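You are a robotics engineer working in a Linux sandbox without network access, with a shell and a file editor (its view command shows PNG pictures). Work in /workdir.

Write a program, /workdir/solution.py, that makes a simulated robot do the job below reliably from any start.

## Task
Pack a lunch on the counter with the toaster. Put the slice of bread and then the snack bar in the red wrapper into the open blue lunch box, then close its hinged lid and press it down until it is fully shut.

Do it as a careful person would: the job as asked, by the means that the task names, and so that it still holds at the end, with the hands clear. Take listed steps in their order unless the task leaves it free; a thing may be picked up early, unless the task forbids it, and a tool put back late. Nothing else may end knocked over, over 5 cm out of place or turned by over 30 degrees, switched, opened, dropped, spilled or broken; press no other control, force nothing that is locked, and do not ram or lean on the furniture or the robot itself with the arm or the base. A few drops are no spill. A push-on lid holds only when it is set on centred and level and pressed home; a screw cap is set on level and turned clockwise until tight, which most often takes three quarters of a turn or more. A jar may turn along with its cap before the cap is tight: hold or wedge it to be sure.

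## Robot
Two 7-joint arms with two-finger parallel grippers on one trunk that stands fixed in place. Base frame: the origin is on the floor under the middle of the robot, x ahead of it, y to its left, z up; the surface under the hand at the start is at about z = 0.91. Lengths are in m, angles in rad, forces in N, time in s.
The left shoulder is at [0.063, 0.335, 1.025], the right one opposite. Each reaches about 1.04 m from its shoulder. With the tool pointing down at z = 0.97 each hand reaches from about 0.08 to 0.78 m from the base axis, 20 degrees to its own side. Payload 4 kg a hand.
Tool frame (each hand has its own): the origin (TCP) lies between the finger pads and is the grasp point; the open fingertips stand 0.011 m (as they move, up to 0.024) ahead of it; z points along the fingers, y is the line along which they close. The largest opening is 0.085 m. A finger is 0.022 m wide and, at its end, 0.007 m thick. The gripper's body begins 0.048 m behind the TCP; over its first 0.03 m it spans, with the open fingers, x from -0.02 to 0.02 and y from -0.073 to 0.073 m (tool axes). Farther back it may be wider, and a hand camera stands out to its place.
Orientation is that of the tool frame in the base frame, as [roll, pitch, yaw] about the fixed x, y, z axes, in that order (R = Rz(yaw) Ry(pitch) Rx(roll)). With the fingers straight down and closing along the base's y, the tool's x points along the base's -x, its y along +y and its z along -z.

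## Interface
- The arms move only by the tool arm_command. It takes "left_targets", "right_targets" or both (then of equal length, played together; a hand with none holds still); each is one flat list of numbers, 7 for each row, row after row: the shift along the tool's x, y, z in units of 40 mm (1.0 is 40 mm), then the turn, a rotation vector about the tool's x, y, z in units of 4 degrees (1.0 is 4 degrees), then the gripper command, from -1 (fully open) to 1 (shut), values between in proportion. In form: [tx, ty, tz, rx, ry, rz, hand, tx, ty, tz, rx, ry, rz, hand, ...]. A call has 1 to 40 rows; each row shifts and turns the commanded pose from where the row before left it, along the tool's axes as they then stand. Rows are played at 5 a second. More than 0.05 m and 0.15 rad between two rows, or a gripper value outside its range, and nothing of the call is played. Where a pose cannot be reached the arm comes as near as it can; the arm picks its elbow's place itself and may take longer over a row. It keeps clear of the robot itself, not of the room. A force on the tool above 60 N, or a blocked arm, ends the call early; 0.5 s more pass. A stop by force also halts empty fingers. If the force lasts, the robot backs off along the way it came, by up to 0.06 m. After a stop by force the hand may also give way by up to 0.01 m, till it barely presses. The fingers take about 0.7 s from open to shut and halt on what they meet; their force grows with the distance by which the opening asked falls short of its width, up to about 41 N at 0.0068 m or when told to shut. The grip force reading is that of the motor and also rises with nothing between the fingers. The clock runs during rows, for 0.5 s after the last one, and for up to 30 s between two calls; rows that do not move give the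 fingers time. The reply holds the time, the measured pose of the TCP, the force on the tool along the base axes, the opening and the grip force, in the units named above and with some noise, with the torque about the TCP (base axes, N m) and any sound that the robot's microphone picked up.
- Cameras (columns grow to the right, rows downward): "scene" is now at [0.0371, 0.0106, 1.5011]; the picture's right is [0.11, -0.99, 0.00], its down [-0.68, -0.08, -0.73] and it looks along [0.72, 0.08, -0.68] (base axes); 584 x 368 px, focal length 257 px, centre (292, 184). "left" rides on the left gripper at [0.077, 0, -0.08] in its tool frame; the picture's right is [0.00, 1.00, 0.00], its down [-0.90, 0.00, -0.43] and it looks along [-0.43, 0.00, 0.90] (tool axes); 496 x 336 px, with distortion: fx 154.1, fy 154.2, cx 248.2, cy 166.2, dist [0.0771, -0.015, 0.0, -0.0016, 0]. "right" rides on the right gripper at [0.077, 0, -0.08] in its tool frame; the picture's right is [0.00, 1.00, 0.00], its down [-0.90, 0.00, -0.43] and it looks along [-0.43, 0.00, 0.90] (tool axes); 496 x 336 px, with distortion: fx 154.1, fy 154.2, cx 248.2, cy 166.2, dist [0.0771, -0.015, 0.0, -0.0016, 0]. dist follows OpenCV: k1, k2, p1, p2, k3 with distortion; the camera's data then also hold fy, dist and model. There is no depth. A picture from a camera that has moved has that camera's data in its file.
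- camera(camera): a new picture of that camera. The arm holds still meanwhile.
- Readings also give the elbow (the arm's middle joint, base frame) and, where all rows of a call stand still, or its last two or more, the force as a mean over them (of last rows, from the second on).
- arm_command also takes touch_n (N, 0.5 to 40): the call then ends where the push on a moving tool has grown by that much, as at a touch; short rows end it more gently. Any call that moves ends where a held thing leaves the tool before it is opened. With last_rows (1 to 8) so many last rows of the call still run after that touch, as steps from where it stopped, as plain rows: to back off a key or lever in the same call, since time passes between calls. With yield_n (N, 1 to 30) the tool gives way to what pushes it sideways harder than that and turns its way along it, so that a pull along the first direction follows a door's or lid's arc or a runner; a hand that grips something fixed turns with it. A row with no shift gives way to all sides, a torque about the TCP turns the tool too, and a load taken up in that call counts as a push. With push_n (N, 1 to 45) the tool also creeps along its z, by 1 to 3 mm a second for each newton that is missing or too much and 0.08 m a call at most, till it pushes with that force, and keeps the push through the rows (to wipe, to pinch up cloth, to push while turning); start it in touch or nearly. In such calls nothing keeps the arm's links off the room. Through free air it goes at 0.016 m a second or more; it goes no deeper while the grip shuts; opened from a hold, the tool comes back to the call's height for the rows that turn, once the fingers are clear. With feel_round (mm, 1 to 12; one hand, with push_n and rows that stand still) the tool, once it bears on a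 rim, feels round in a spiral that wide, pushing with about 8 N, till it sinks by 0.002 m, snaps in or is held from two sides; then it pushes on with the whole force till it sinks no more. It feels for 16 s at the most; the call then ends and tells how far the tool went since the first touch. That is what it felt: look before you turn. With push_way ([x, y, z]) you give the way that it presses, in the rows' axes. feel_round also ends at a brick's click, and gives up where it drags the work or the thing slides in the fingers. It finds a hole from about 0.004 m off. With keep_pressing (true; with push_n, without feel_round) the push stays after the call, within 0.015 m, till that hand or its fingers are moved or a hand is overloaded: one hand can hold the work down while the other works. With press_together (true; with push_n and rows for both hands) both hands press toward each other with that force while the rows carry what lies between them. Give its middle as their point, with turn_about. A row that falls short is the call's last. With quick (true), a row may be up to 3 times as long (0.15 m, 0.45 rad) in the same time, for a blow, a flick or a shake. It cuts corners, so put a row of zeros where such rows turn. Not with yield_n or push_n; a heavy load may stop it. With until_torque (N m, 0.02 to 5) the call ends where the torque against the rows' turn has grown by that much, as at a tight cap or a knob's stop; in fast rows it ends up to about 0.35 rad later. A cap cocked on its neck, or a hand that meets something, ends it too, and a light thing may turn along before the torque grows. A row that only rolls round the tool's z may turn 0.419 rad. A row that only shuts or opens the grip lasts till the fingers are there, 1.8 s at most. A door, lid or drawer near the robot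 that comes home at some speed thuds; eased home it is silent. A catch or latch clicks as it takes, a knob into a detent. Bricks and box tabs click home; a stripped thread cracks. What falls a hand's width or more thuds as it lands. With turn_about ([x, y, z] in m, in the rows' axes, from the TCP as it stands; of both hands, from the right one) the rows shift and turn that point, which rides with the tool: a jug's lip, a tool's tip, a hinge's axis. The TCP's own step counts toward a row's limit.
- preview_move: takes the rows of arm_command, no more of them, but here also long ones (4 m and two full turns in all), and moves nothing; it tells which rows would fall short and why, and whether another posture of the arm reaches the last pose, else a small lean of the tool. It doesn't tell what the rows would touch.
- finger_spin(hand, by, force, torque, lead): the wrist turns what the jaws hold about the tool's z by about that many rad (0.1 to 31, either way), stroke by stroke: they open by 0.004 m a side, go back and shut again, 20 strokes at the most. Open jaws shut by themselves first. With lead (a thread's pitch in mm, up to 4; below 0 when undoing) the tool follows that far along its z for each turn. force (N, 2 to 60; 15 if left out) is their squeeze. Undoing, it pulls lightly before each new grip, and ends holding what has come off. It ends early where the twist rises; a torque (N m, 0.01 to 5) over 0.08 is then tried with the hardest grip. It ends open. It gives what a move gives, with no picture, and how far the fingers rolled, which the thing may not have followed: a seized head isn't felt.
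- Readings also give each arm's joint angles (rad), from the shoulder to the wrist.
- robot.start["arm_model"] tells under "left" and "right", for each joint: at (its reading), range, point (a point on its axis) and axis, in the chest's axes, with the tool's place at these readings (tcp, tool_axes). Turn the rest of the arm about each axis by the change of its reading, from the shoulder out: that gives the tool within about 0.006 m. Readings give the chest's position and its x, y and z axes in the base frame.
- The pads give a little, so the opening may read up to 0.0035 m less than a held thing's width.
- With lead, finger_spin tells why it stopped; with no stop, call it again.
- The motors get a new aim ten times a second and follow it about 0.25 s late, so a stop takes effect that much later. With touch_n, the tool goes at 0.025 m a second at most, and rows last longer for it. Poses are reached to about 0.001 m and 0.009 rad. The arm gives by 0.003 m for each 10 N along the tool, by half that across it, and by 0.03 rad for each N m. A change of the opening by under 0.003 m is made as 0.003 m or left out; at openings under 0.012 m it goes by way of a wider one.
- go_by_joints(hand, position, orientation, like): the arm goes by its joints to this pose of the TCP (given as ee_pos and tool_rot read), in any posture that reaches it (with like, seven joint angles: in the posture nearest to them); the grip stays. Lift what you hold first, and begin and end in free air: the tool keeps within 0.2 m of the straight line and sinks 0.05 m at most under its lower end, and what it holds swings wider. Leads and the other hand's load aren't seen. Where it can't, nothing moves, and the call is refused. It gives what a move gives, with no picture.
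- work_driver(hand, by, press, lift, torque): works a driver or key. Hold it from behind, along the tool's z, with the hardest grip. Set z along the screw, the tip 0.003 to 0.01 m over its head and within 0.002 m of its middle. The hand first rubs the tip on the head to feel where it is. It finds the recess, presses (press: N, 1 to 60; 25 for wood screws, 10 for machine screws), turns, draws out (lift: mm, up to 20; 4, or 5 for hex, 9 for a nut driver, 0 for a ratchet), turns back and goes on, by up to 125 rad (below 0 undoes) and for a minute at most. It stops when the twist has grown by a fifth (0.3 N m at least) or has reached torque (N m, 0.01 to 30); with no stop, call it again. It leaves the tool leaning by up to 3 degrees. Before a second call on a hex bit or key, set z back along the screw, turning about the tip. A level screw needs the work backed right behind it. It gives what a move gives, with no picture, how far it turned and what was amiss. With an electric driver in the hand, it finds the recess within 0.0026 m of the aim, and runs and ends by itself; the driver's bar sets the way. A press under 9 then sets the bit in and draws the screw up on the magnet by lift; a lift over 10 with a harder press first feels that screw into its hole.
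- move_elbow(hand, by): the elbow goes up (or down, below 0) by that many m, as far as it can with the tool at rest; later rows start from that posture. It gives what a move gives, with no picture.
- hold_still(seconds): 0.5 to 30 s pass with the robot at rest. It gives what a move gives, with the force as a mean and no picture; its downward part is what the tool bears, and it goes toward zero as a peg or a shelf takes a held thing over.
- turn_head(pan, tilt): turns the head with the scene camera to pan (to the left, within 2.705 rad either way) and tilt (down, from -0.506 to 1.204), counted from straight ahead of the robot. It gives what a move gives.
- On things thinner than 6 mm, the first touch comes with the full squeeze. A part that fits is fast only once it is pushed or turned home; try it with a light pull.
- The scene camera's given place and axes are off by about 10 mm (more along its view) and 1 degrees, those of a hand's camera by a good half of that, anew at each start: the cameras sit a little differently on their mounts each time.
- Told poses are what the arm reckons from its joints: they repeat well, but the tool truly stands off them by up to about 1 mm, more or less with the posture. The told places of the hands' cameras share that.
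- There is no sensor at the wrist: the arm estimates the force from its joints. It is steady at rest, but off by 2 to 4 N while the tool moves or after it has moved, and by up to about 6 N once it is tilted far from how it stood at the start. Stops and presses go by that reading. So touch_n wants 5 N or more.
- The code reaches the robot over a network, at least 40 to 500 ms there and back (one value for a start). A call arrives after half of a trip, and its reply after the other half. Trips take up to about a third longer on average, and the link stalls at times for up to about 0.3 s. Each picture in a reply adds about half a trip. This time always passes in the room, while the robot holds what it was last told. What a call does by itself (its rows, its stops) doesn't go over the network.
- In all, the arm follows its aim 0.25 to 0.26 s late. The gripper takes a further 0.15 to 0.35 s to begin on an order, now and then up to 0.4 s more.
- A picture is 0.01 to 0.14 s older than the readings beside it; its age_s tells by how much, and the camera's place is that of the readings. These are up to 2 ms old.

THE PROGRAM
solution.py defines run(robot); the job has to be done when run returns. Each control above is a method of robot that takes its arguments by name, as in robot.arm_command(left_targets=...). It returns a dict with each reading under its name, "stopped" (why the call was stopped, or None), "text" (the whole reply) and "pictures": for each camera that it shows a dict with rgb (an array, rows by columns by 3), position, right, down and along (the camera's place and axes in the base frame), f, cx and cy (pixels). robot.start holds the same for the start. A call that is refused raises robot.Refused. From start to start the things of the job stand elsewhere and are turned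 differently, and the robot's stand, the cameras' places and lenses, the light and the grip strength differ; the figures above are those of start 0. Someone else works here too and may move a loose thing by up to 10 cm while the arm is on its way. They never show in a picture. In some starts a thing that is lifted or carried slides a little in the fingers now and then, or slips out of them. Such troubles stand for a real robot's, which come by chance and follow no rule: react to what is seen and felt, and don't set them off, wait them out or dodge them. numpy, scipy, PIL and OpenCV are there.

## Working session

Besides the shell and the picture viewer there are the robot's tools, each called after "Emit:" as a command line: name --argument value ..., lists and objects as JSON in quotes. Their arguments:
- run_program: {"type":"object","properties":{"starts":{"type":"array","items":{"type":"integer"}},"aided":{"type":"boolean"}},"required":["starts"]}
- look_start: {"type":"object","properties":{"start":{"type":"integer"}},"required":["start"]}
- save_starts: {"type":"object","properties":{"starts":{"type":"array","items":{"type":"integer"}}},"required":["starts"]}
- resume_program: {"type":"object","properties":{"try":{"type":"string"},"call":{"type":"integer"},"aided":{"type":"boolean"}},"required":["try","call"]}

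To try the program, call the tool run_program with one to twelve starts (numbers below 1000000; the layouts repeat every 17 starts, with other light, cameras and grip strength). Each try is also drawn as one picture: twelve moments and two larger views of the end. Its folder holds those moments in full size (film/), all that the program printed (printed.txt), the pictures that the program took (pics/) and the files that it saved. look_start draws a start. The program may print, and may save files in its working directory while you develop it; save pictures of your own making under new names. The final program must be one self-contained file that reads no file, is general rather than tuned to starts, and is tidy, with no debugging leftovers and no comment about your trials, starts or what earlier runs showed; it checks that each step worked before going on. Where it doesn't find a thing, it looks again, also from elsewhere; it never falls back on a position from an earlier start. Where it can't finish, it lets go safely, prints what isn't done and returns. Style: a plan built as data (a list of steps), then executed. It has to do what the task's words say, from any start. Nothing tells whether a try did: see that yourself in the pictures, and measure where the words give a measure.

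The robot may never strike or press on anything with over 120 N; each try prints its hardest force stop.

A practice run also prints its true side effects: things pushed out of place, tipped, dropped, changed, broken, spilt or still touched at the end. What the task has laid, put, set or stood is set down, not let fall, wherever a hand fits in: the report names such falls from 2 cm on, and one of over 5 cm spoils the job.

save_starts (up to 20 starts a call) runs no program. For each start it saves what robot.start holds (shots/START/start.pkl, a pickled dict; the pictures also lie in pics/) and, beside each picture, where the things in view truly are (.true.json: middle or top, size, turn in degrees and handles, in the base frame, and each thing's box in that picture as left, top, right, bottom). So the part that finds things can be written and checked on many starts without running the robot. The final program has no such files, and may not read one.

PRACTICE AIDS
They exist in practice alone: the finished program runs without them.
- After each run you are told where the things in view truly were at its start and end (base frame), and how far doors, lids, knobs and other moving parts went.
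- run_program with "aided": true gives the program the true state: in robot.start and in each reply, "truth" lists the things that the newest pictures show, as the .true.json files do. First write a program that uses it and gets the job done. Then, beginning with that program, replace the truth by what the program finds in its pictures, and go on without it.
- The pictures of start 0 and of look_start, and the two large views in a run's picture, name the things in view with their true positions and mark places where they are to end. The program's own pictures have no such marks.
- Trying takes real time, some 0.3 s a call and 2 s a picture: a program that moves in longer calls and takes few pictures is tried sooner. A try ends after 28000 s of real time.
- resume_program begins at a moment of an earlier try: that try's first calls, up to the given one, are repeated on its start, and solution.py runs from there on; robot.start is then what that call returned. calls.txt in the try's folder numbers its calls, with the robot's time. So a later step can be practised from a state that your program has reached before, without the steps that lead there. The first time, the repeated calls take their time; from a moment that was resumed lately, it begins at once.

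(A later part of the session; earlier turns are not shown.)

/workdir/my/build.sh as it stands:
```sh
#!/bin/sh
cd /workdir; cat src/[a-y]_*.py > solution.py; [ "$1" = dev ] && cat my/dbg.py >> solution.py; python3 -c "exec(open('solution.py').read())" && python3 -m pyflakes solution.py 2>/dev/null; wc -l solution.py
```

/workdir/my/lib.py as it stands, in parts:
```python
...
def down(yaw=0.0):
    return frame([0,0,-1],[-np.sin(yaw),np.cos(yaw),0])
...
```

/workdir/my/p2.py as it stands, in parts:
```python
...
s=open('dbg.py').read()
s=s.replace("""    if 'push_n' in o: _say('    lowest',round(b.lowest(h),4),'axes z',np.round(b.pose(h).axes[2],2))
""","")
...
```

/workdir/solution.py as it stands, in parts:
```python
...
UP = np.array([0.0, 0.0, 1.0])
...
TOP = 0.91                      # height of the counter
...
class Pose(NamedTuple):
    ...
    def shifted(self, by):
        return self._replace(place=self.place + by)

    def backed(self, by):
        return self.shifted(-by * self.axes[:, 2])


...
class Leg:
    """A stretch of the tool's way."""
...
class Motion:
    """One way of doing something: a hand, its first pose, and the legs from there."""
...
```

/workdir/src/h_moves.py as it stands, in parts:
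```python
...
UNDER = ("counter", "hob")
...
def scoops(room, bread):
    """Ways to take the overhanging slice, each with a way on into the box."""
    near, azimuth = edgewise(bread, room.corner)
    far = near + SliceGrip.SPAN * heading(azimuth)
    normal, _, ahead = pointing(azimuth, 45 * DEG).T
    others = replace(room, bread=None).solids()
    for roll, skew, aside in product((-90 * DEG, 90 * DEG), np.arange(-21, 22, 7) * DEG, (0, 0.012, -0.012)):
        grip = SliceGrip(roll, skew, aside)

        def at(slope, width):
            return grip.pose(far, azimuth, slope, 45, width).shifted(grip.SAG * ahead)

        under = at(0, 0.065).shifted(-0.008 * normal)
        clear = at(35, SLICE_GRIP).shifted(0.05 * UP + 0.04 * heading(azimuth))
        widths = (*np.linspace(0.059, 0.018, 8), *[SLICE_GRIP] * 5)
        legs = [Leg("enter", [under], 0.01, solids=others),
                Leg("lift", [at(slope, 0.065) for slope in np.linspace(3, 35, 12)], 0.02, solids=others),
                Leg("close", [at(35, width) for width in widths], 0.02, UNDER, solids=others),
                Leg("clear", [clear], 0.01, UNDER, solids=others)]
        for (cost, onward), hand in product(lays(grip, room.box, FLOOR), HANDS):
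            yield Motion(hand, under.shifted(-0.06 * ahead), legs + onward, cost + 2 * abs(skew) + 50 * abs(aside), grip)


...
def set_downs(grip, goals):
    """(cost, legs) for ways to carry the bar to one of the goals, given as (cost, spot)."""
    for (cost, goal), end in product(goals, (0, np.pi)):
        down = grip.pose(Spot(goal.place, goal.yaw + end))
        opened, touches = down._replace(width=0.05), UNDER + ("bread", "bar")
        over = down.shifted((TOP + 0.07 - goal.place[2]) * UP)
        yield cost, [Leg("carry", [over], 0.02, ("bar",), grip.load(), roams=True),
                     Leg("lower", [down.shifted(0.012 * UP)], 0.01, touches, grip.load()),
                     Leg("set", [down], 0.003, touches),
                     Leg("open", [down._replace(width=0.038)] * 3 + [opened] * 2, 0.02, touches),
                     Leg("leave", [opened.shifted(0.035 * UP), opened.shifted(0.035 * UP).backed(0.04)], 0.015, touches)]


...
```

```bash
cd /workdir && cat src/j_job.py; my/build.sh; awk 'length>120' solution.py | wc -l; grep -n "open(\|pickle\|trace" solution.py
```

```text
# ---------------------------------------------------------------- the job

DEPTHS = (-0.0045, -0.0005, 0.0035, 0.0045, 0.0055)     # of the fingertips in the slice, tried in turn until it follows
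PRESSES = (14, 26, 44)          # N, tried in turn until the catch takes


class Job:
    """The actions of the plan, and the tests that tell which of them is due."""

    def __init__(self, robot):
        self.room = Room()
        self.body = Body(robot, self.room)
        self.eyes = Eyes(robot, self.body, self.room)
        self.awkward = False        # the slice overhangs, but cannot be taken where it lies
        self.missed = False         # the last look before a touch did not show the thing
        self.idle_drags = Counter()     # those that the slice did not follow, before and after a fall
        self.shut = self.finished = False

    # -- tests

    def knows(self, name):
        return getattr(self.room, name) is not None or self.room.held == name

    def has(self, name):
        return self.room.held == name or self.room.in_box(name)

    def bread_fits_edge(self):
        near, azimuth = edgewise(self.room.bread, self.room.corner)
        return (abs(-self.room.corner.local(near)[0] - OVERHANG) < 0.008
                and abs(azimuth - self.room.corner.yaw) < 20 * DEG)

    def bread_is_ready(self):
        return self.has("bread") or self.knows("bread") and self.bread_fits_edge() and not self.awkward

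    def lies_within(self, name):
        """Whether a thing lies in the box with all its corners inside the walls."""
        return self.room.in_box(name) and (
            np.abs(self.room.box.local(getattr(self.room, name).at(OUTLINES[name]))[:, :2]) < (0.1, 0.064)).all()

    # -- shared parts

    def approach(self, name, ways, purpose, tied=None, fits=lambda: True):
        """Go to where a motion begins and look again there; return the motion once nothing has moved."""
        body, room, inspected = self.body, self.room, None
        for _ in range(5):
            planned, motion = replace(room), body.insist(ways(), purpose)
            body.reach(motion)
            seen = self.eyes.glance(motion.hand, name, exact=name != "box")
            old, new = getattr(planned, name), getattr(room, name)
            if not seen and (inspected is None or inspected.differs(new, 0.01, 8 * DEG)):
                self.eyes.inspect(name)
                inspected = getattr(room, name)
            elif not fits():
                raise Setback(f"the {name} does not lie as it should")
            elif not room.changed_since(planned):
                return motion.moved(old, Spot(new.place, old.yaw + wrap(new.yaw - old.yaw, np.pi)), tied)
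        raise Setback(f"the {name} does not stay where it is")

    def make_sure(self, hand, name):
        """A last look before the fingers close in; a thing missed here twice running is only hidden by them."""
        planned = replace(self.room)
        self.missed = not self.eyes.update(name, [self.eyes.shot(hand)], exact=False) and not self.missed
        if self.missed or self.room.changed_since(planned):
            raise Setback(f"the {name} is no longer seen where it was")

    def onward(self, ways):
        """The best of some ways to go on with what is held, from where the hand is."""
        hand, grip = self.body.carrying.hand, self.body.carrying.grip
        return self.body.choose((Motion(hand, self.body.pose(hand), legs, cost, grip) for cost, legs in ways(grip)),
                                from_here=True)

    def deliver(self, ways):
        """Carry what is held into the box, wherever that is by then, and set it down there."""
        body, room, hand, due = self.body, self.room, self.body.carrying.hand, ["carry", "lower"]
        for _ in range(10):
            planned = replace(room)
            self.eyes.glance(hand, "box", exact=False)
            if room.changed_since(planned) or not body.carrying.legs:
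                if not due:
                    body.back_off(hand)
                motion, due = self.onward(ways), ["carry", "lower"]
                if motion is None:
                    self.put_back()
                    raise Setback("the box cannot be reached with this grip")
                body.carrying = motion
            if not due:
                return self.let_go(body.carrying)
            body.follow(hand, *body.carrying.part(due.pop(0)))
        raise Setback("the box does not stay where it is")

    def let_go(self, motion):
        body, room, hand = self.body, self.room, motion.hand
        name, room.held = room.held, None
        for leg in motion.part("set"):
            body.send(hand, interpolate(body.pose(hand), leg.goals, leg.step), touch_n=6)
        room.put(name, motion.grip.spot(body.pose(hand)))
        body.follow(hand, *motion.part("open", "flatten", "draw", "leave"))

    def put_back(self):
        """Set what is held down on a free part of the counter."""
        room = self.room
        others = [solid for solid in room.solids() if solid.name not in UNDER]
        places = [room.corner.at((x, y, 0)) for x, y in product((0.1, 0.17), np.arange(-0.08, -0.5, -0.06))]
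        spots = [Spot(place, yaw * DEG) for place in places for yaw in (0, 45, 90, 135)
                 if gaps(place[None] + 0.01 * UP, 0.08, others).min() > 0]
        if room.held == "bar":
            motion = self.onward(lambda grip: set_downs(grip, [(0, spot) for spot in spots]))
        else:
            motion = self.onward(lambda grip: (way for spot in spots for way in lays(grip, spot, TOP)))
        if motion:
            self.body.follow(motion.hand, *motion.part("carry", "lower"))
            self.let_go(motion)

    # -- the bread

    @property
    def depth(self):
        """How far the fingertips sink into the slice to drag it; after a fall it may lie on top of something."""
        depths = DEPTHS if self.room.tumbled else DEPTHS[2:]
        return depths[min(self.idle_drags[self.room.tumbled], len(depths) - 1)]

    def edge_spots(self):
        """(cost, spot) for places at the counter's edge to slide the slice to, the nearest first."""
        corner, bread = self.room.corner, self.room.bread
        spots = [(2 * abs(slant), Spot(corner.at((BREAD_SIZE[0] / 2 * np.cos(slant) - OVERHANG, y, 0)),
                                       corner.yaw + slant + end))
                 for y, slant, end in product(np.arange(-0.065, -0.52, -0.035), (0, 0.2, -0.2), (0, np.pi))]
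        return sorted(((cost + 3 * np.linalg.norm(spot.place - bread.place) + 0.5 * abs(wrap(spot.yaw - bread.yaw)),
                        spot) for cost, spot in spots if abs(wrap(spot.yaw - bread.yaw)) < 110 * DEG),
                      key=lambda option: option[0])

    def drags_to_edge(self):
        """Drags to the spot that is best both to slide the slice to and to take it from."""
        body, room, options = self.body, self.room, []
        for cost, spot in self.edge_spots():
            if any(not spot.differs(other, 0.05, 1) for _, other in options):
                continue
            drag = body.choose(edge_drags(room.bread, spot, self.depth), patience=3)
            scoop = drag and body.choose(scoops(room, spot), patience=3, room=replace(room, bread=spot))
            if scoop:
                options.append((cost + drag.cost + scoop.cost, spot))
            if len(options) == 3:
                break
        return edge_drags(room.bread, min(options, key=lambda option: option[0])[1], self.depth) if options else []

    def drag_bread(self, ways, purpose):
        motion = self.approach("bread", ways, purpose, ("lower", "touch"))
        body, before = self.body, self.room.bread
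        body.follow(motion.hand, *motion.part("lower"))
        self.make_sure(motion.hand, "bread")
        body.follow(motion.hand, *motion.part("touch"), touch_n=8)
        shift = motion.part("drag")[0].goals[-1].place - motion.part("touch")[0].goals[-1].place
        self.room.bread = Spot(before.place + shift, before.yaw)
        body.follow(motion.hand, *motion.part("drag", "rise"))
        goal = self.room.bread
        if not self.eyes.glance(motion.hand, "bread"):
            self.eyes.inspect("bread")
        if self.room.bread.differs(goal, max(0.01, 0.6 * np.linalg.norm(shift)), np.pi):
            self.idle_drags[self.room.tumbled] += 1

    def slide_bread(self):
        self.drag_bread(self.drags_to_edge, "slide the bread to the edge")
        self.awkward = False

    def take_bread(self):
        body, room = self.body, self.room
        self.awkward = True
        motion = self.approach("bread", lambda: scoops(room, room.bread), "take the bread",
                               ("enter", "lift", "close", "clear"), self.bread_fits_edge)
        self.awkward = False
        body.follow(motion.hand, *motion.part("enter"), touch_n=12)
        body.follow(motion.hand, *motion.part("lift", "close"))
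        if not body.grasp(motion):
            body.follow(motion.hand, *motion.undoing("enter", "lift", "close"))
            raise Setback("the bread is not in the fingers")
        body.carrying, room.held = motion, "bread"
        body.follow(motion.hand, *motion.part("clear"))
        body.check_hold()

    def lay_bread(self):
        self.deliver(lambda grip: lays(grip, self.room.box, FLOOR))
        self.eyes.inspect("bread")

    def ease_bread(self):
        self.drag_bread(lambda: easing_drags(self.room.bread, self.room.box, self.depth), "ease the bread flat")

    # -- the bar

    def bar_goals(self):
        box = self.room.box
        x = np.clip(box.local(self.room.bread.place)[0], -0.02, 0.02)
        return [(10 * abs(y) + abs(turn), Spot(box.at((x, y, FLOOR - TOP + BREAD_SIZE[2] + 0.002)), box.yaw + turn))
                for y, turn in product((-0.008, -0.022), (0, 0.25, -0.25))]

    def take_bar(self):
        motion = self.approach("bar", lambda: bar_picks(self.room, self.bar_goals()), "take the bar",
                               ("lower onto", "straddle", "close", "lift"))
        body, hand = self.body, motion.hand
        body.follow(hand, *motion.part("lower onto"))
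        self.make_sure(hand, "bar")
        body.follow(hand, *motion.part("straddle"), touch_n=10)
        body.follow(hand, *motion.part("close"))
        if not body.grasp(motion):
            body.jaws(hand, 0.054)
            raise Setback("the fingers did not close on the bar")
        body.carrying, self.room.held = motion, "bar"
        body.follow(hand, *motion.part("lift"))
        body.check_hold()

    def set_bar(self):
        self.deliver(lambda grip: set_downs(grip, self.bar_goals()))
        self.eyes.inspect("bar")

    # -- the lid

    def fold_lid(self):
        motion = self.approach("box", lambda: lid_pushes(self.room), "push the lid over")
        self.body.clicks = 0
        self.body.follow(motion.hand, *motion.part("enter", "push"))
        self.room.lid = LID_ANGLES[0]
        self.body.follow(motion.hand, *motion.part("leave"))
        self.eyes.inspect("box", LID_ANGLES)

    def press_lid(self):
        motion = self.approach("box", lambda: lid_presses(self.room), "press the lid")
        body, hand = self.body, motion.hand
        body.follow(hand, *motion.part("lower"))
        for force in PRESSES:
            pose = body.pose(hand)
            reply = body.send(hand, [pose] * 15, push_n=force, push_way=(-UP @ pose.axes).tolist())
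            self.shut = body.clicks > 0
            if self.shut or reply["stopped"]:
                break
        body.back_off(hand)

    def stand_clear(self):
        for hand in HANDS:
            self.body.park(hand)
        self.eyes.update("box", [self.eyes.shot("scene")], lids=LID_ANGLES)
        self.shut = self.finished = self.room.lid < FOLDED

    # -- when things go wrong

    def recover(self):
        """Get the hands back into free air; a way planned for what is held no longer counts."""
        if self.room.held:
            self.body.carrying = replace(self.body.carrying, legs=[])
        for hand in HANDS:
            with suppress(Setback):
                self.body.back_off(hand)

    def give_up(self):
        with suppress(Setback):
            if self.room.held:
                self.put_back()
            if not self.room.held:
                for hand in HANDS:
                    self.body.park(hand)


class Step(NamedTuple):
    what: str
    act: Callable
    done: Callable
    tries: int = 4


PLAN = [
    Step("look over the counter", lambda job: job.eyes.survey(), lambda job: job.knows("corner"), 2),
    Step("find the lunch box", lambda job: job.eyes.search("box"), lambda job: job.knows("box")),
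    Step("find the bread", lambda job: job.eyes.search("bread"), lambda job: job.knows("bread")),
    Step("find the snack bar", lambda job: job.eyes.search("bar"), lambda job: job.knows("bar")),
    Step("slide the bread to the counter's edge", Job.slide_bread, Job.bread_is_ready, 16),
    Step("take the bread", Job.take_bread, lambda job: job.has("bread"), 6),
    Step("lay the bread in the box", Job.lay_bread, lambda job: job.room.in_box("bread"), 6),
    Step("ease the bread flat", Job.ease_bread, lambda job: job.lies_within("bread"), 8),
    Step("take the snack bar", Job.take_bar, lambda job: job.room.held == "bar" or job.lies_within("bar"), 6),
    Step("set the snack bar in the box", Job.set_bar, lambda job: job.lies_within("bar"), 6),
    Step("fold the lid down", Job.fold_lid, lambda job: job.room.lid < FOLDED),
    Step("press the lid shut", Job.press_lid, lambda job: job.shut, 3),
    Step("take the hands away", Job.stand_clear, lambda job: job.finished),
]


def run(robot):
    job, tries = Job(robot), Counter()
    while due := [step for step in PLAN if not step.done(job)]:
        step = due[0]
        if tries[step] == step.tries:
            job.give_up()
            print("Not done:", "; ".join(later.what for later in due))
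            return
        tries[step] += 1
        try:
            step.act(job)
        except Setback as setback:
            print(f"Setback at '{step.what}': {setback}")
            job.recover()
    print("Done: the bread and the snack bar are in the lunch box, and its lid is shut.")
1836 solution.py
2
853:                              np.linalg.cholesky(bend / np.trace(bend))))
```

```bash
cd /workdir && awk 'length>120 {print FILENAME": "FNR": "$0}' src/*.py; python3 - <<'E'
import re
p='src/h_moves.py'; s=open(p).read()
a='''            yield Motion(hand, under.shifted(-0.06 * ahead), legs + onward, cost + 2 * abs(skew) + 50 * abs(aside), grip)
'''
b='''            yield Motion(hand, start, legs + onward, cost + 2 * abs(skew) + 50 * abs(aside), grip)
'''
assert a in s; s=s.replace(a,b)
a='''                Leg("clear", [clear], 0.01, UNDER, solids=others)]
'''
b=a+'''        start = under.shifted(-0.06 * ahead)
'''
assert a in s; s=s.replace(a,b)
a='''        over = down.shifted((TOP + 0.07 - goal.place[2]) * UP)
'''
b='''        over, raised = down.shifted((TOP + 0.07 - goal.place[2]) * UP), opened.shifted(0.035 * UP)
'''
assert a in s; s=s.replace(a,b)
a='''[opened.shifted(0.035 * UP), opened.shifted(0.035 * UP).backed(0.04)]'''
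assert a in s; s=s.replace(a,'[raised, raised.backed(0.04)]')
open(p,'w').write(s)
E
my/build.sh; awk 'length>120' solution.py | wc -l; sed -n 350,372p solution.py; python3 -m pycodestyle --max-line-length=120 solution.py 2>&1 | head; python3 -m vulture solution.py 2>&1 | head
```

```text
src/h_moves.py: 150:             yield Motion(hand, under.shifted(-0.06 * ahead), legs + onward, cost + 2 * abs(skew) + 50 * abs(aside), grip)
src/h_moves.py: 182:                      Leg("leave", [opened.shifted(0.035 * UP), opened.shifted(0.035 * UP).backed(0.04)], 0.015, touches)]
1837 solution.py
0
def tool_gaps(places, axes, hand, leg, solids):
    """For each pose of the tool, the gaps from the hand and its load to what they may not touch."""
    untouched = [solid for solid in solids if solid.name not in leg.touches]
    groups = [(hand[..., :PAD_BALLS, :], untouched), (hand[..., PAD_BALLS:, :], solids)]
    groups += [] if leg.load is None else [(leg.load, untouched)]
    found = [gaps(places[:, None] + balls[..., :3] @ axes.transpose(0, 2, 1), balls[..., 3], near)
             for balls, near in groups]
    if leg.load is not None and not leg.roams:
        found[2] += np.maximum(0, 0.006 - found[2][0])
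    return np.hstack(found)


class Body:
    """The robot's two arms: picks motions that fit the room, and plays them."""

    def __init__(self, robot, room):
        self.robot, self.room = robot, room
        self.reading = robot.start
        self.arms = {hand: Arm(robot.start, hand) for hand in HANDS}
        self.width = {hand: min(robot.start[hand + "_width"], OPEN) for hand in HANDS}
        self.carrying = None        # the motion that picked up what is held
        self.clicks = 0
        self.rng = np.random.default_rng(0)
python3.13: No module named pycodestyle
python3.13: No module named vulture
```

```bash
cd /workdir && python3 - <<'E'
import ast,re,collections
s=open('solution.py').read(); t=ast.parse(s)
names=set()
for n in ast.walk(t):
    if isinstance(n,(ast.FunctionDef,ast.ClassDef)): names.add(n.name)
    if isinstance(n,ast.Name) and isinstance(n.ctx,ast.Store): names.add(n.id)
    if isinstance(n,ast.Attribute) and isinstance(n.ctx,ast.Store): names.add(n.attr)
    if isinstance(n,ast.alias): names.add(n.asname or n.name)
for n in sorted(names):
    if len(re.findall(r'\b'+re.escape(n)+r'\b',s))<2: print('unused',n)
print('truth' in s)
E
cp solution.py my/clean_v1.py; python3 -c "print([(s,s%17) for s in range(210,228)])"
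```

```text
False
[(210, 6), (211, 7), (212, 8), (213, 9), (214, 10), (215, 11), (216, 12), (217, 13), (218, 14), (219, 15), (220, 16), (221, 0), (222, 1), (223, 2), (224, 3), (225, 4), (226, 5), (227, 6)]
```

Emit:
run_program --starts '[210,211,212,213,214,215,216,217,218,219,220,221]'

```text
start 210: the program ran to its end; ended at 320 s after 152 calls; force stops 0; side effects: none; picture: runs/038_start210/film.png
truly, at the start (base frame, m): slice of bread middle [0.435, 0.107, 0.917]; lunch box middle [0.65, 0.059, 0.931], turned 176.0 degrees; snack bar middle [0.384, -0.089, 0.921], turned -93.0 degrees; lunch box lid middle [0.643, -0.053, 1.02], turned to 105.0 degrees (shut 0.0, open 105.0); lime middle [0.45, -0.265, 0.933], turned -90.0 degrees; toaster cancel button middle [0.575, -0.17, 0.948], slid to -0.0 (shut 0.0, open 0.002); toaster browning dial middle [0.571, -0.23, 0.948], turned to 100.0 degrees (shut 0.0, open 250.0); range oven dial middle [0.332, 0.3, 0.857], turned to 0.0 degrees (shut 0.0, open 260.0); toaster lever middle [0.681, -0.2, 1.036], slid to -0.0 (shut 0.0, open 0.076); range front right knob middle [0.332, 0.404, 0.857], turned to 180.0 degrees (shut 180.0, open 0.0); toaster middle [0.712, -0.2, 1.005], turned -90.0 degrees
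truly, at the end (base frame, m): slice of bread middle [0.684, 0.057, 0.92]; lunch box middle [0.651, 0.059, 0.931], turned 176.0 degrees; snack bar middle [0.671, 0.062, 0.936], turned -4.0 degrees; lunch box lid middle [0.652, 0.061, 0.977], turned to -0.0 degrees (shut 0.0, open 105.0); range front left knob middle [0.332, 0.715, 0.857], turned to 180.0 degrees (shut 180.0, open 0.0); saucepan lid middle [0.5, 0.721, 1.035], turned -90.0 degrees; range back left knob middle [0.332, 0.611, 0.857], turned to 180.0 degrees (shut 180.0, open 0.0); sponge middle [0.41, 0.88, 0.926]; saucepan middle [0.5, 0.637, 0.969], turned -90.0 degrees; range back right knob middle [0.332, 0.507, 0.857], turned to 180.0 degrees (shut 180.0, open 0.0)
truly, parts that move: lunch box lid turns from 0 (shut) to 105 (open) degrees: 105 at the start, -0 to 105 on the way, -0 at the end; toaster cancel button slides from 0 (shut) to 2 (open) mm: -0 at the start, -0 to -0 on the way, -0 at the end; toaster browning dial turns from 0 (shut) to 250 (open) degrees: 100 at the start, 100 to 100 on the way, 100 at the end; range oven dial turns from 0 (shut) to 260 (open) degrees: 0 at the start, 0 to 0 on the way, 0 at the end; toaster lever slides from 0 (shut) to 76 (open) mm: -0 at the start, -0 to -0 on the way, -0 at the end; range front right knob turns from 180 (shut) to 0 (open) degrees: 180 at the start, 180 to 180 on the way, 180 at the end; range back right knob turns from 180 (shut) to 0 (open) degrees: 180 at the start, 180 to 180 on the way, 180 at the end; range back left knob turns from 180 (shut) to 0 (open) degrees: 180 at the start, 180 to 180 on the way, 180 at the end
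Done: the bread and the snack bar are in the lunch box, and its lid is shut.

start 211: the program ran to its end; ended at 396 s after 179 calls; force stops 0; side effects: none; picture: runs/038_start211/film.png
truly, at the start (base frame, m): slice of bread middle [0.447, 0.075, 0.917]; lunch box middle [0.674, 0.104, 0.931], turned -166.0 degrees; snack bar middle [0.431, -0.113, 0.921], turned 114.0 degrees; lunch box lid middle [0.702, -0.004, 1.02], turned to 105.0 degrees (shut 0.0, open 105.0); lime middle [0.467, -0.22, 0.933], turned -90.0 degrees; toaster browning dial middle [0.621, -0.23, 0.948], turned to 100.0 degrees (shut 0.0, open 250.0); range oven dial middle [0.382, 0.3, 0.857], turned to 0.0 degrees (shut 0.0, open 260.0); toaster lever middle [0.731, -0.2, 1.036], slid to -0.0 (shut 0.0, open 0.076); range front right knob middle [0.382, 0.404, 0.857], turned to 180.0 degrees (shut 180.0, open 0.0)
truly, at the end (base frame, m): slice of bread middle [0.698, 0.111, 0.92]; lunch box middle [0.67, 0.106, 0.931], turned -165.0 degrees; snack bar middle [0.686, 0.111, 0.937], turned 14.0 degrees; lunch box lid middle [0.669, 0.109, 0.977], turned to -0.0 degrees (shut 0.0, open 105.0); range back left knob middle [0.382, 0.611, 0.857], turned to 180.0 degrees (shut 180.0, open 0.0); saucepan middle [0.55, 0.637, 0.969], turned -90.0 degrees; range back right knob middle [0.382, 0.507, 0.857], turned to 180.0 degrees (shut 180.0, open 0.0)
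truly, parts that move: lunch box lid turns from 0 (shut) to 105 (open) degrees: 105 at the start, -0 to 105 on the way, -0 at the end; toaster browning dial turns from 0 (shut) to 250 (open) degrees: 100 at the start, 100 to 100 on the way, 100 at the end; range oven dial turns from 0 (shut) to 260 (open) degrees: 0 at the start, 0 to 0 on the way, 0 at the end; toaster lever slides from 0 (shut) to 76 (open) mm: -0 at the start, -0 to -0 on the way, -0 at the end; range front right knob turns from 180 (shut) to 0 (open) degrees: 180 at the start, 180 to 180 on the way, 180 at the end; range back right knob turns from 180 (shut) to 0 (open) degrees: 180 at the start, 180 to 180 on the way, 180 at the end; range back left knob turns from 180 (shut) to 0 (open) degrees: 180 at the start, 180 to 180 on the way, 180 at the end; range front left knob turns from 180 (shut) to 0 (open) degrees: 180 at the start, 180 to 180 on the way, 180 at the end
Setback at 'set the snack bar in the box': the bar slipped out of the fingers
Done: the bread and the snack bar are in the lunch box, and its lid is shut.

start 212: the program ran to its end; ended at 356 s after 171 calls; force stops 0; side effects: none; picture: runs/038_start212/film.png
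truly, at the start (base frame, m): slice of bread middle [0.35, 0.164, 0.917]; lunch box middle [0.631, 0.107, 0.931], turned 43.0 degrees; snack bar middle [0.391, -0.266, 0.921], turned -174.0 degrees; lunch box lid middle [0.554, 0.188, 1.02], turned to 105.0 degrees (shut 0.0, open 105.0); lime middle [0.4, -0.167, 0.933], turned -90.0 degrees; toaster cancel button middle [0.525, -0.17, 0.948], slid to -0.0 (shut 0.0, open 0.002); toaster browning dial middle [0.521, -0.23, 0.948], turned to 100.0 degrees (shut 0.0, open 250.0); toaster lever middle [0.631, -0.2, 1.036], slid to -0.0 (shut 0.0, open 0.076); range oven dial middle [0.282, 0.3, 0.857], turned to 0.0 degrees (shut 0.0, open 260.0); toaster middle [0.662, -0.2, 1.005], turned -90.0 degrees; range front right knob middle [0.282, 0.404, 0.857], turned to 180.0 degrees (shut 180.0, open 0.0)
truly, at the end (base frame, m): lunch box middle [0.631, 0.107, 0.931], turned 44.0 degrees; lunch box lid middle [0.633, 0.105, 0.977], turned to -0.0 degrees (shut 0.0, open 105.0); saucepan lid middle [0.45, 0.721, 1.035], turned -90.0 degrees; range front left knob middle [0.282, 0.715, 0.857], turned to 180.0 degrees (shut 180.0, open 0.0); saucepan middle [0.45, 0.637, 0.969], turned -90.0 degrees; range back left knob middle [0.282, 0.611, 0.857], turned to 180.0 degrees (shut 180.0, open 0.0); range back right knob middle [0.282, 0.507, 0.857], turned to 180.0 degrees (shut 180.0, open 0.0)
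truly, parts that move: lunch box lid turns from 0 (shut) to 105 (open) degrees: 105 at the start, -0 to 105 on the way, -0 at the end; toaster cancel button slides from 0 (shut) to 2 (open) mm: -0 at the start, -0 to -0 on the way, -0 at the end; toaster browning dial turns from 0 (shut) to 250 (open) degrees: 100 at the start, 100 to 100 on the way, 100 at the end; toaster lever slides from 0 (shut) to 76 (open) mm: -0 at the start, -0 to -0 on the way, -0 at the end; range oven dial turns from 0 (shut) to 260 (open) degrees: 0 at the start, 0 to 0 on the way, 0 at the end; range front right knob turns from 180 (shut) to 0 (open) degrees: 180 at the start, 180 to 180 on the way, 180 at the end; range back right knob turns from 180 (shut) to 0 (open) degrees: 180 at the start, 180 to 180 on the way, 180 at the end; range back left knob turns from 180 (shut) to 0 (open) degrees: 180 at the start, 180 to 180 on the way, 180 at the end
Done: the bread and the snack bar are in the lunch box, and its lid is shut.

start 213: the program ran to its end; ended at 307 s after 146 calls; force stops 0; side effects: none; picture: runs/038_start213/film.png
truly, at the start (base frame, m): slice of bread middle [0.433, 0.098, 0.917]; lunch box middle [0.651, 0.167, 0.931], turned -156.0 degrees; snack bar middle [0.504, -0.049, 0.921], turned 34.0 degrees; lunch box lid middle [0.697, 0.065, 1.02], turned to 105.0 degrees (shut 0.0, open 105.0); lime middle [0.561, -0.17, 0.933], turned -90.0 degrees; range oven dial middle [0.382, 0.35, 0.857], turned to 0.0 degrees (shut 0.0, open 260.0); toaster cancel button middle [0.625, -0.12, 0.948], slid to -0.0 (shut 0.0, open 0.002); toaster browning dial middle [0.621, -0.18, 0.948], turned to 100.0 degrees (shut 0.0, open 250.0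); range front right knob middle [0.382, 0.454, 0.857], turned to 180.0 degrees (shut 180.0, open 0.0); toaster lever middle [0.731, -0.15, 1.036], slid to -0.0 (shut 0.0, open 0.076)
truly, at the end (base frame, m): slice of bread middle [0.675, 0.172, 0.921]; lunch box middle [0.647, 0.161, 0.931], turned -155.0 degrees; snack bar middle [0.662, 0.174, 0.937], turned 25.0 degrees; lunch box lid middle [0.646, 0.164, 0.977], turned to -0.0 degrees (shut 0.0, open 105.0); range front left knob middle [0.382, 0.765, 0.857], turned to 180.0 degrees (shut 180.0, open 0.0); range back left knob middle [0.382, 0.661, 0.857], turned to 180.0 degrees (shut 180.0, open 0.0); saucepan lid middle [0.55, 0.771, 1.035], turned -90.0 degrees; range back right knob middle [0.382, 0.557, 0.857], turned to 180.0 degrees (shut 180.0, open 0.0); sponge middle [0.46, 0.93, 0.926]; saucepan middle [0.55, 0.687, 0.969], turned -90.0 degrees; range front right knob middle [0.382, 0.454, 0.857], turned to 180.0 degrees (shut 180.0, open 0.0)
truly, parts that move: lunch box lid turns from 0 (shut) to 105 (open) degrees: 105 at the start, -0 to 105 on the way, -0 at the end; range oven dial turns from 0 (shut) to 260 (open) degrees: 0 at the start, 0 to 0 on the way, 0 at the end; toaster cancel button slides from 0 (shut) to 2 (open) mm: -0 at the start, -0 to -0 on the way, -0 at the end; toaster browning dial turns from 0 (shut) to 250 (open) degrees: 100 at the start, 100 to 100 on the way, 100 at the end; range front right knob turns from 180 (shut) to 0 (open) degrees: 180 at the start, 180 to 180 on the way, 180 at the end; toaster lever slides from 0 (shut) to 76 (open) mm: -0 at the start, -0 to -0 on the way, -0 at the end; range front left knob turns from 180 (shut) to 0 (open) degrees: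 180 at the start, 180 to 180 on the way, 180 at the end; range back left knob turns from 180 (shut) to 0 (open) degrees: 180 at the start, 180 to 180 on the way, 180 at the end
Done: the bread and the snack bar are in the lunch box, and its lid is shut.

start 214: the program ran to its end; ended at 353 s after 160 calls; force stops 0; side effects: none; picture: runs/038_start214/film.png
truly, at the start (base frame, m): slice of bread middle [0.457, 0.063, 0.917]; lunch box middle [0.637, 0.087, 0.931], turned 112.0 degrees; snack bar middle [0.34, -0.083, 0.921], turned -156.0 degrees; lunch box lid middle [0.533, 0.045, 1.02], turned to 105.0 degrees (shut 0.0, open 105.0); toaster cancel button middle [0.525, -0.17, 0.948], slid to -0.0 (shut 0.0, open 0.002); lime middle [0.455, -0.22, 0.933], turned -90.0 degrees; toaster browning dial middle [0.521, -0.23, 0.948], turned to 100.0 degrees (shut 0.0, open 250.0); toaster lever middle [0.631, -0.2, 1.036], slid to -0.0 (shut 0.0, open 0.076); range oven dial middle [0.282, 0.3, 0.857], turned to 0.0 degrees (shut 0.0, open 260.0); toaster middle [0.662, -0.2, 1.005], turned -90.0 degrees; range front right knob middle [0.282, 0.404, 0.857], turned to 180.0 degrees (shut 180.0, open 0.0)
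truly, at the end (base frame, m): lunch box middle [0.637, 0.087, 0.931], turned 112.0 degrees; lunch box lid middle [0.639, 0.088, 0.977], turned to -0.0 degrees (shut 0.0, open 105.0); saucepan middle [0.45, 0.637, 0.969], turned -90.0 degrees; range back right knob middle [0.282, 0.507, 0.857], turned to 180.0 degrees (shut 180.0, open 0.0)
truly, parts that move: lunch box lid turns from 0 (shut) to 105 (open) degrees: 105 at the start, -0 to 105 on the way, -0 at the end; toaster cancel button slides from 0 (shut) to 2 (open) mm: -0 at the start, -0 to -0 on the way, -0 at the end; toaster browning dial turns from 0 (shut) to 250 (open) degrees: 100 at the start, 100 to 100 on the way, 100 at the end; toaster lever slides from 0 (shut) to 76 (open) mm: -0 at the start, -0 to -0 on the way, -0 at the end; range oven dial turns from 0 (shut) to 260 (open) degrees: 0 at the start, 0 to 0 on the way, 0 at the end; range front right knob turns from 180 (shut) to 0 (open) degrees: 180 at the start, 180 to 180 on the way, 180 at the end; range back right knob turns from 180 (shut) to 0 (open) degrees: 180 at the start, 180 to 180 on the way, 180 at the end; range back left knob turns from 180 (shut) to 0 (open) degrees: 180 at the start, 180 to 180 on the way, 180 at the end
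Done: the bread and the snack bar are in the lunch box, and its lid is shut.

start 215: the program ran to its end; ended at 296 s after 155 calls; force stops 0; side effects: snack bar was dropped, not set down; snack bar was let fall 12 cm into its place; picture: runs/038_start215/film.png
truly, at the start (base frame, m): slice of bread middle [0.481, 0.15, 0.917]; lunch box middle [0.687, 0.073, 0.931], turned -177.0 degrees; snack bar middle [0.441, -0.313, 0.921], turned 165.0 degrees; lunch box lid middle [0.693, -0.039, 1.02], turned to 105.0 degrees (shut 0.0, open 105.0); lime middle [0.448, -0.22, 0.933], turned -90.0 degrees; toaster cancel button middle [0.625, -0.17, 0.948], slid to -0.0 (shut 0.0, open 0.002); range oven dial middle [0.382, 0.3, 0.857], turned to 0.0 degrees (shut 0.0, open 260.0); toaster browning dial middle [0.621, -0.23, 0.948], turned to 100.0 degrees (shut 0.0, open 250.0); toaster lever middle [0.731, -0.2, 1.036], slid to -0.0 (shut 0.0, open 0.076); range front right knob middle [0.382, 0.404, 0.857], turned to 180.0 degrees (shut 180.0, open 0.0)
truly, at the end (base frame, m): slice of bread middle [0.712, 0.075, 0.921]; lunch box middle [0.687, 0.073, 0.932], turned -177.0 degrees; snack bar middle [0.526, -0.108, 0.92], turned 96.0 degrees; lunch box lid middle [0.693, -0.039, 1.02], turned to 105.0 degrees (shut 0.0, open 105.0); saucepan middle [0.55, 0.637, 0.969], turned -90.0 degrees; range back right knob middle [0.382, 0.507, 0.857], turned to 180.0 degrees (shut 180.0, open 0.0)
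truly, parts that move: lunch box lid turns from 0 (shut) to 105 (open) degrees: 105 at the start, 105 to 105 on the way, 105 at the end; toaster cancel button slides from 0 (shut) to 2 (open) mm: -0 at the start, -0 to -0 on the way, -0 at the end; range oven dial turns from 0 (shut) to 260 (open) degrees: 0 at the start, 0 to 0 on the way, 0 at the end; toaster browning dial turns from 0 (shut) to 250 (open) degrees: 100 at the start, 100 to 100 on the way, 100 at the end; toaster lever slides from 0 (shut) to 76 (open) mm: -0 at the start, -0 to -0 on the way, -0 at the end; range front right knob turns from 180 (shut) to 0 (open) degrees: 180 at the start, 180 to 180 on the way, 180 at the end; range back right knob turns from 180 (shut) to 0 (open) degrees: 180 at the start, 180 to 180 on the way, 180 at the end; range back left knob turns from 180 (shut) to 0 (open) degrees: 180 at the start, 180 to 180 on the way, 180 at the end
Setback at 'take the snack bar': the bar slipped out of the fingers
Setback at 'set the snack bar in the box': the bar slipped out of the fingers
Setback at 'take the snack bar': there is no clear way to take the bar
Setback at 'take the snack bar': there is no clear way to take the bar
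Setback at 'take the snack bar': there is no clear way to take the bar
Setback at 'take the snack bar': there is no clear way to take the bar
Not done: take the snack bar; set the snack bar in the box; fold the lid down; press the lid shut; take the hands away

start 216: the program ran to its end; ended at 302 s after 148 calls; force stops 0; side effects: none; picture: runs/038_start216/film.png
truly, at the start (base frame, m): slice of bread middle [0.421, 0.123, 0.917]; lunch box middle [0.651, 0.058, 0.931], turned 169.0 degrees; snack bar middle [0.426, -0.067, 0.921], turned 170.0 degrees; lunch box lid middle [0.63, -0.052, 1.02], turned to 105.0 degrees (shut 0.0, open 105.0); lime middle [0.45, -0.256, 0.933], turned -90.0 degrees; toaster cancel button middle [0.575, -0.17, 0.948], slid to -0.0 (shut 0.0, open 0.002); toaster browning dial middle [0.571, -0.23, 0.948], turned to 100.0 degrees (shut 0.0, open 250.0); toaster lever middle [0.681, -0.2, 1.036], slid to -0.0 (shut 0.0, open 0.076); range oven dial middle [0.332, 0.3, 0.857], turned to 0.0 degrees (shut 0.0, open 260.0); toaster middle [0.712, -0.2, 1.005], turned -90.0 degrees; range front right knob middle [0.332, 0.404, 0.857], turned to 180.0 degrees (shut 180.0, open 0.0)
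truly, at the end (base frame, m): slice of bread middle [0.682, 0.05, 0.921]; lunch box middle [0.652, 0.056, 0.931], turned 169.0 degrees; snack bar middle [0.672, 0.06, 0.937], turned 169.0 degrees; lunch box lid middle [0.652, 0.059, 0.977], turned to -0.0 degrees (shut 0.0, open 105.0); range front left knob middle [0.332, 0.715, 0.857], turned to 180.0 degrees (shut 180.0, open 0.0); saucepan lid middle [0.5, 0.721, 1.035], turned -90.0 degrees; range back left knob middle [0.332, 0.611, 0.857], turned to 180.0 degrees (shut 180.0, open 0.0); sponge middle [0.41, 0.88, 0.926]; saucepan middle [0.5, 0.637, 0.969], turned -90.0 degrees; range back right knob middle [0.332, 0.507, 0.857], turned to 180.0 degrees (shut 180.0, open 0.0)
truly, parts that move: lunch box lid turns from 0 (shut) to 105 (open) degrees: 105 at the start, -0 to 105 on the way, -0 at the end; toaster cancel button slides from 0 (shut) to 2 (open) mm: -0 at the start, -0 to -0 on the way, -0 at the end; toaster browning dial turns from 0 (shut) to 250 (open) degrees: 100 at the start, 100 to 100 on the way, 100 at the end; toaster lever slides from 0 (shut) to 76 (open) mm: -0 at the start, -0 to -0 on the way, -0 at the end; range oven dial turns from 0 (shut) to 260 (open) degrees: 0 at the start, 0 to 0 on the way, 0 at the end; range front right knob turns from 180 (shut) to 0 (open) degrees: 180 at the start, 180 to 180 on the way, 180 at the end; range back right knob turns from 180 (shut) to 0 (open) degrees: 180 at the start, 180 to 180 on the way, 180 at the end; range back left knob turns from 180 (shut) to 0 (open) degrees: 180 at the start, 180 to 180 on the way, 180 at the end
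Done: the bread and the snack bar are in the lunch box, and its lid is shut.

start 217: the program ran to its end; ended at 310 s after 151 calls; force stops 0; side effects: none; picture: runs/038_start217/film.png
truly, at the start (base frame, m): slice of bread middle [0.4, 0.082, 0.917]; lunch box middle [0.63, -0.019, 0.931], turned 130.0 degrees; snack bar middle [0.382, -0.079, 0.921], turned 120.0 degrees; lunch box lid middle [0.545, -0.092, 1.02], turned to 105.0 degrees (shut 0.0, open 105.0); lime middle [0.45, -0.239, 0.933], turned -90.0 degrees; toaster cancel button middle [0.575, -0.22, 0.948], slid to -0.0 (shut 0.0, open 0.002); toaster browning dial middle [0.571, -0.28, 0.948], turned to 100.0 degrees (shut 0.0, open 250.0); range oven dial middle [0.332, 0.25, 0.857], turned to 0.0 degrees (shut 0.0, open 260.0); toaster lever middle [0.681, -0.25, 1.036], slid to -0.0 (shut 0.0, open 0.076); range front right knob middle [0.332, 0.354, 0.857], turned to 180.0 degrees (shut 180.0, open 0.0); toaster middle [0.712, -0.25, 1.005], turned -90.0 degrees
truly, at the end (base frame, m): slice of bread middle [0.648, -0.042, 0.92]; lunch box middle [0.63, -0.019, 0.931], turned 130.0 degrees; snack bar middle [0.648, -0.028, 0.937], turned 132.0 degrees; lunch box lid middle [0.632, -0.018, 0.977], turned to -0.0 degrees (shut 0.0, open 105.0); range back left knob middle [0.332, 0.561, 0.857], turned to 180.0 degrees (shut 180.0, open 0.0); saucepan middle [0.5, 0.587, 0.969], turned -90.0 degrees; range back right knob middle [0.332, 0.457, 0.857], turned to 180.0 degrees (shut 180.0, open 0.0)
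truly, parts that move: lunch box lid turns from 0 (shut) to 105 (open) degrees: 105 at the start, -0 to 105 on the way, -0 at the end; toaster cancel button slides from 0 (shut) to 2 (open) mm: -0 at the start, -0 to -0 on the way, -0 at the end; toaster browning dial turns from 0 (shut) to 250 (open) degrees: 100 at the start, 100 to 100 on the way, 100 at the end; range oven dial turns from 0 (shut) to 260 (open) degrees: 0 at the start, 0 to 0 on the way, 0 at the end; toaster lever slides from 0 (shut) to 76 (open) mm: -0 at the start, -0 to -0 on the way, -0 at the end; range front right knob turns from 180 (shut) to 0 (open) degrees: 180 at the start, 180 to 180 on the way, 180 at the end; range back right knob turns from 180 (shut) to 0 (open) degrees: 180 at the start, 180 to 180 on the way, 180 at the end; range back left knob turns from 180 (shut) to 0 (open) degrees: 180 at the start, 180 to 180 on the way, 180 at the end
Done: the bread and the snack bar are in the lunch box, and its lid is shut.

start 218: the program ran to its end; ended at 307 s after 148 calls; force stops 0; side effects: none; picture: runs/038_start218/film.png
truly, at the start (base frame, m): slice of bread middle [0.504, 0.151, 0.917]; lunch box middle [0.736, 0.11, 0.931], turned -165.0 degrees; snack bar middle [0.392, 0.042, 0.921], turned 86.0 degrees; lunch box lid middle [0.765, 0.002, 1.02], turned to 105.0 degrees (shut 0.0, open 105.0); lime middle [0.531, -0.22, 0.933], turned -90.0 degrees; range oven dial middle [0.382, 0.3, 0.857], turned to 0.0 degrees (shut 0.0, open 260.0); toaster browning dial middle [0.621, -0.23, 0.948], turned to 100.0 degrees (shut 0.0, open 250.0); range front right knob middle [0.382, 0.404, 0.857], turned to 180.0 degrees (shut 180.0,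 open 0.0); toaster lever middle [0.731, -0.2, 1.036], slid to -0.0 (shut 0.0, open 0.076)
truly, at the end (base frame, m): lunch box middle [0.734, 0.111, 0.931], turned -165.0 degrees; lunch box lid middle [0.733, 0.114, 0.977], turned to -0.0 degrees (shut 0.0, open 105.0); range front left knob middle [0.382, 0.715, 0.857], turned to 180.0 degrees (shut 180.0, open 0.0); range back left knob middle [0.382, 0.611, 0.857], turned to 180.0 degrees (shut 180.0, open 0.0); saucepan lid middle [0.55, 0.721, 1.035], turned -90.0 degrees; sponge middle [0.46, 0.88, 0.926]; saucepan middle [0.55, 0.637, 0.969], turned -90.0 degrees; range back right knob middle [0.382, 0.507, 0.857], turned to 180.0 degrees (shut 180.0, open 0.0)
truly, parts that move: lunch box lid turns from 0 (shut) to 105 (open) degrees: 105 at the start, -0 to 105 on the way, -0 at the end; range oven dial turns from 0 (shut) to 260 (open) degrees: 0 at the start, 0 to 0 on the way, 0 at the end; toaster browning dial turns from 0 (shut) to 250 (open) degrees: 100 at the start, 100 to 100 on the way, 100 at the end; range front right knob turns from 180 (shut) to 0 (open) degrees: 180 at the start, 180 to 180 on the way, 180 at the end; toaster lever slides from 0 (shut) to 76 (open) mm: -0 at the start, -0 to -0 on the way, -0 at the end; range back right knob turns from 180 (shut) to 0 (open) degrees: 180 at the start, 180 to 180 on the way, 180 at the end; range back left knob turns from 180 (shut) to 0 (open) degrees: 180 at the start, 180 to 180 on the way, 180 at the end; range front left knob turns from 180 (shut) to 0 (open) degrees: 180 at the start, 180 to 180 on the way, 180 at the end
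Done: the bread and the snack bar are in the lunch box, and its lid is shut.

start 219: the program ran to its end; ended at 316 s after 158 calls; force stops 0; side effects: none; picture: runs/038_start219/film.png
truly, at the start (base frame, m): slice of bread middle [0.366, 0.084, 0.917]; lunch box middle [0.598, 0.065, 0.931], turned -23.0 degrees; snack bar middle [0.333, -0.136, 0.921], turned -79.0 degrees; lunch box lid middle [0.641, 0.168, 1.02], turned to 105.0 degrees (shut 0.0, open 105.0); lime middle [0.4, -0.275, 0.933], turned -90.0 degrees; toaster cancel button middle [0.525, -0.17, 0.948], slid to -0.0 (shut 0.0, open 0.002); toaster browning dial middle [0.521, -0.23, 0.948], turned to 100.0 degrees (shut 0.0, open 250.0); toaster lever middle [0.631, -0.2, 1.036], slid to -0.0 (shut 0.0, open 0.076); toaster middle [0.662, -0.2, 1.005], turned -90.0 degrees; range oven dial middle [0.282, 0.3, 0.857], turned to 0.0 degrees (shut 0.0, open 260.0)
truly, at the end (base frame, m): lunch box middle [0.595, 0.066, 0.931], turned -24.0 degrees; lunch box lid middle [0.594, 0.063, 0.977], turned to -0.0 degrees (shut 0.0, open 105.0); saucepan middle [0.45, 0.637, 0.969], turned -90.0 degrees; range back left knob middle [0.282, 0.611, 0.857], turned to 180.0 degrees (shut 180.0, open 0.0); range back right knob middle [0.282, 0.507, 0.857], turned to 180.0 degrees (shut 180.0, open 0.0)
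truly, parts that move: lunch box lid turns from 0 (shut) to 105 (open) degrees: 105 at the start, -0 to 105 on the way, -0 at the end; toaster cancel button slides from 0 (shut) to 2 (open) mm: -0 at the start, -0 to -0 on the way, -0 at the end; toaster browning dial turns from 0 (shut) to 250 (open) degrees: 100 at the start, 100 to 100 on the way, 100 at the end; toaster lever slides from 0 (shut) to 76 (open) mm: -0 at the start, -0 to -0 on the way, -0 at the end; range oven dial turns from 0 (shut) to 260 (open) degrees: 0 at the start, 0 to 0 on the way, 0 at the end; range front right knob turns from 180 (shut) to 0 (open) degrees: 180 at the start, 180 to 180 on the way, 180 at the end; range back right knob turns from 180 (shut) to 0 (open) degrees: 180 at the start, 180 to 180 on the way, 180 at the end; range back left knob turns from 180 (shut) to 0 (open) degrees: 180 at the start, 180 to 180 on the way, 180 at the end
Done: the bread and the snack bar are in the lunch box, and its lid is shut.

start 220: the program ran to its end; ended at 364 s after 183 calls; force stops 0; side effects: none; picture: runs/038_start220/film.png
truly, at the start (base frame, m): slice of bread middle [0.443, 0.023, 0.917]; lunch box middle [0.726, 0.088, 0.931], turned 17.0 degrees; snack bar middle [0.43, -0.138, 0.921], turned -29.0 degrees; lunch box lid middle [0.693, 0.195, 1.02], turned to 105.0 degrees (shut 0.0, open 105.0); range oven dial middle [0.382, 0.25, 0.857], turned to 0.0 degrees (shut 0.0, open 260.0); lime middle [0.5, -0.314, 0.933], turned -90.0 degrees; toaster browning dial middle [0.621, -0.28, 0.948], turned to 100.0 degrees (shut 0.0, open 250.0); range front right knob middle [0.382, 0.354, 0.857], turned to 180.0 degrees (shut 180.0,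 open 0.0); toaster lever middle [0.731, -0.25, 1.036], slid to -0.0 (shut 0.0, open 0.076)
truly, at the end (base frame, m): lunch box middle [0.726, 0.091, 0.931], turned 17.0 degrees; lunch box lid middle [0.726, 0.088, 0.977], turned to -0.0 degrees (shut 0.0, open 105.0); range front left knob middle [0.382, 0.665, 0.857], turned to 180.0 degrees (shut 180.0, open 0.0); sponge middle [0.46, 0.83, 0.926]; saucepan lid middle [0.55, 0.671, 1.035], turned -90.0 degrees; range back left knob middle [0.382, 0.561, 0.857], turned to 180.0 degrees (shut 180.0, open 0.0); saucepan middle [0.55, 0.587, 0.969], turned -90.0 degrees; range back right knob middle [0.382, 0.457, 0.857], turned to 180.0 degrees (shut 180.0, open 0.0)
truly, parts that move: lunch box lid turns from 0 (shut) to 105 (open) degrees: 105 at the start, -0 to 105 on the way, -0 at the end; range oven dial turns from 0 (shut) to 260 (open) degrees: 0 at the start, 0 to 0 on the way, 0 at the end; toaster browning dial turns from 0 (shut) to 250 (open) degrees: 100 at the start, 100 to 100 on the way, 100 at the end; range front right knob turns from 180 (shut) to 0 (open) degrees: 180 at the start, 180 to 180 on the way, 180 at the end; toaster lever slides from 0 (shut) to 76 (open) mm: -0 at the start, -0 to -0 on the way, -0 at the end; range back right knob turns from 180 (shut) to 0 (open) degrees: 180 at the start, 180 to 180 on the way, 180 at the end; range back left knob turns from 180 (shut) to 0 (open) degrees: 180 at the start, 180 to 180 on the way, 180 at the end; range front left knob turns from 180 (shut) to 0 (open) degrees: 180 at the start, 180 to 180 on the way, 180 at the end
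Setback at 'take the snack bar': the bar is no longer seen where it was
Setback at 'take the snack bar': the bar slipped out of the fingers
Done: the bread and the snack bar are in the lunch box, and its lid is shut.

start 221: the program ran to its end; ended at 355 s after 163 calls; force stops 0; side effects: none; picture: runs/038_start221/film.png
truly, at the start (base frame, m): slice of bread middle [0.422, 0.044, 0.917]; lunch box middle [0.712, 0.015, 0.931], turned 180.0 degrees; snack bar middle [0.352, -0.134, 0.921], turned 90.0 degrees; lunch box lid middle [0.711, -0.097, 1.02], turned to 105.0 degrees (shut 0.0, open 105.0); lime middle [0.45, -0.305, 0.933], turned -90.0 degrees; toaster cancel button middle [0.575, -0.22, 0.948], slid to -0.0 (shut 0.0, open 0.002); range oven dial middle [0.332, 0.25, 0.857], turned to 0.0 degrees (shut 0.0, open 260.0); toaster browning dial middle [0.571, -0.28, 0.948], turned to 100.0 degrees (shut 0.0, open 250.0); toaster lever middle [0.681, -0.25, 1.036], slid to -0.0 (shut 0.0, open 0.076); range front right knob middle [0.332, 0.354, 0.857], turned to 180.0 degrees (shut 180.0, open 0.0); toaster middle [0.712, -0.25, 1.005], turned -90.0 degrees
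truly, at the end (base frame, m): slice of bread middle [0.738, 0.011, 0.92]; lunch box middle [0.71, 0.014, 0.931], turned -180.0 degrees; snack bar middle [0.73, 0.019, 0.937], turned -180.0 degrees; lunch box lid middle [0.71, 0.016, 0.977], turned to -0.0 degrees (shut 0.0, open 105.0); sponge middle [0.41, 0.83, 0.926]; range front left knob middle [0.332, 0.665, 0.857], turned to 180.0 degrees (shut 180.0, open 0.0); saucepan lid middle [0.5, 0.671, 1.035], turned -90.0 degrees; range back left knob middle [0.332, 0.561, 0.857], turned to 180.0 degrees (shut 180.0, open 0.0); saucepan middle [0.5, 0.587, 0.969], turned -90.0 degrees; range back right knob middle [0.332, 0.457, 0.857], turned to 180.0 degrees (shut 180.0, open 0.0)
truly, parts that move: lunch box lid turns from 0 (shut) to 105 (open) degrees: 105 at the start, -0 to 105 on the way, -0 at the end; toaster cancel button slides from 0 (shut) to 2 (open) mm: -0 at the start, -0 to -0 on the way, -0 at the end; range oven dial turns from 0 (shut) to 260 (open) degrees: 0 at the start, 0 to 0 on the way, 0 at the end; toaster browning dial turns from 0 (shut) to 250 (open) degrees: 100 at the start, 100 to 100 on the way, 100 at the end; toaster lever slides from 0 (shut) to 76 (open) mm: -0 at the start, -0 to -0 on the way, -0 at the end; range front right knob turns from 180 (shut) to 0 (open) degrees: 180 at the start, 180 to 180 on the way, 180 at the end; range back right knob turns from 180 (shut) to 0 (open) degrees: 180 at the start, 180 to 180 on the way, 180 at the end; range back left knob turns from 180 (shut) to 0 (open) degrees: 180 at the start, 180 to 180 on the way, 180 at the end
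Setback at 'take the snack bar': the bar is no longer seen where it was
Done: the bread and the snack bar are in the lunch box, and its lid is shut.
```

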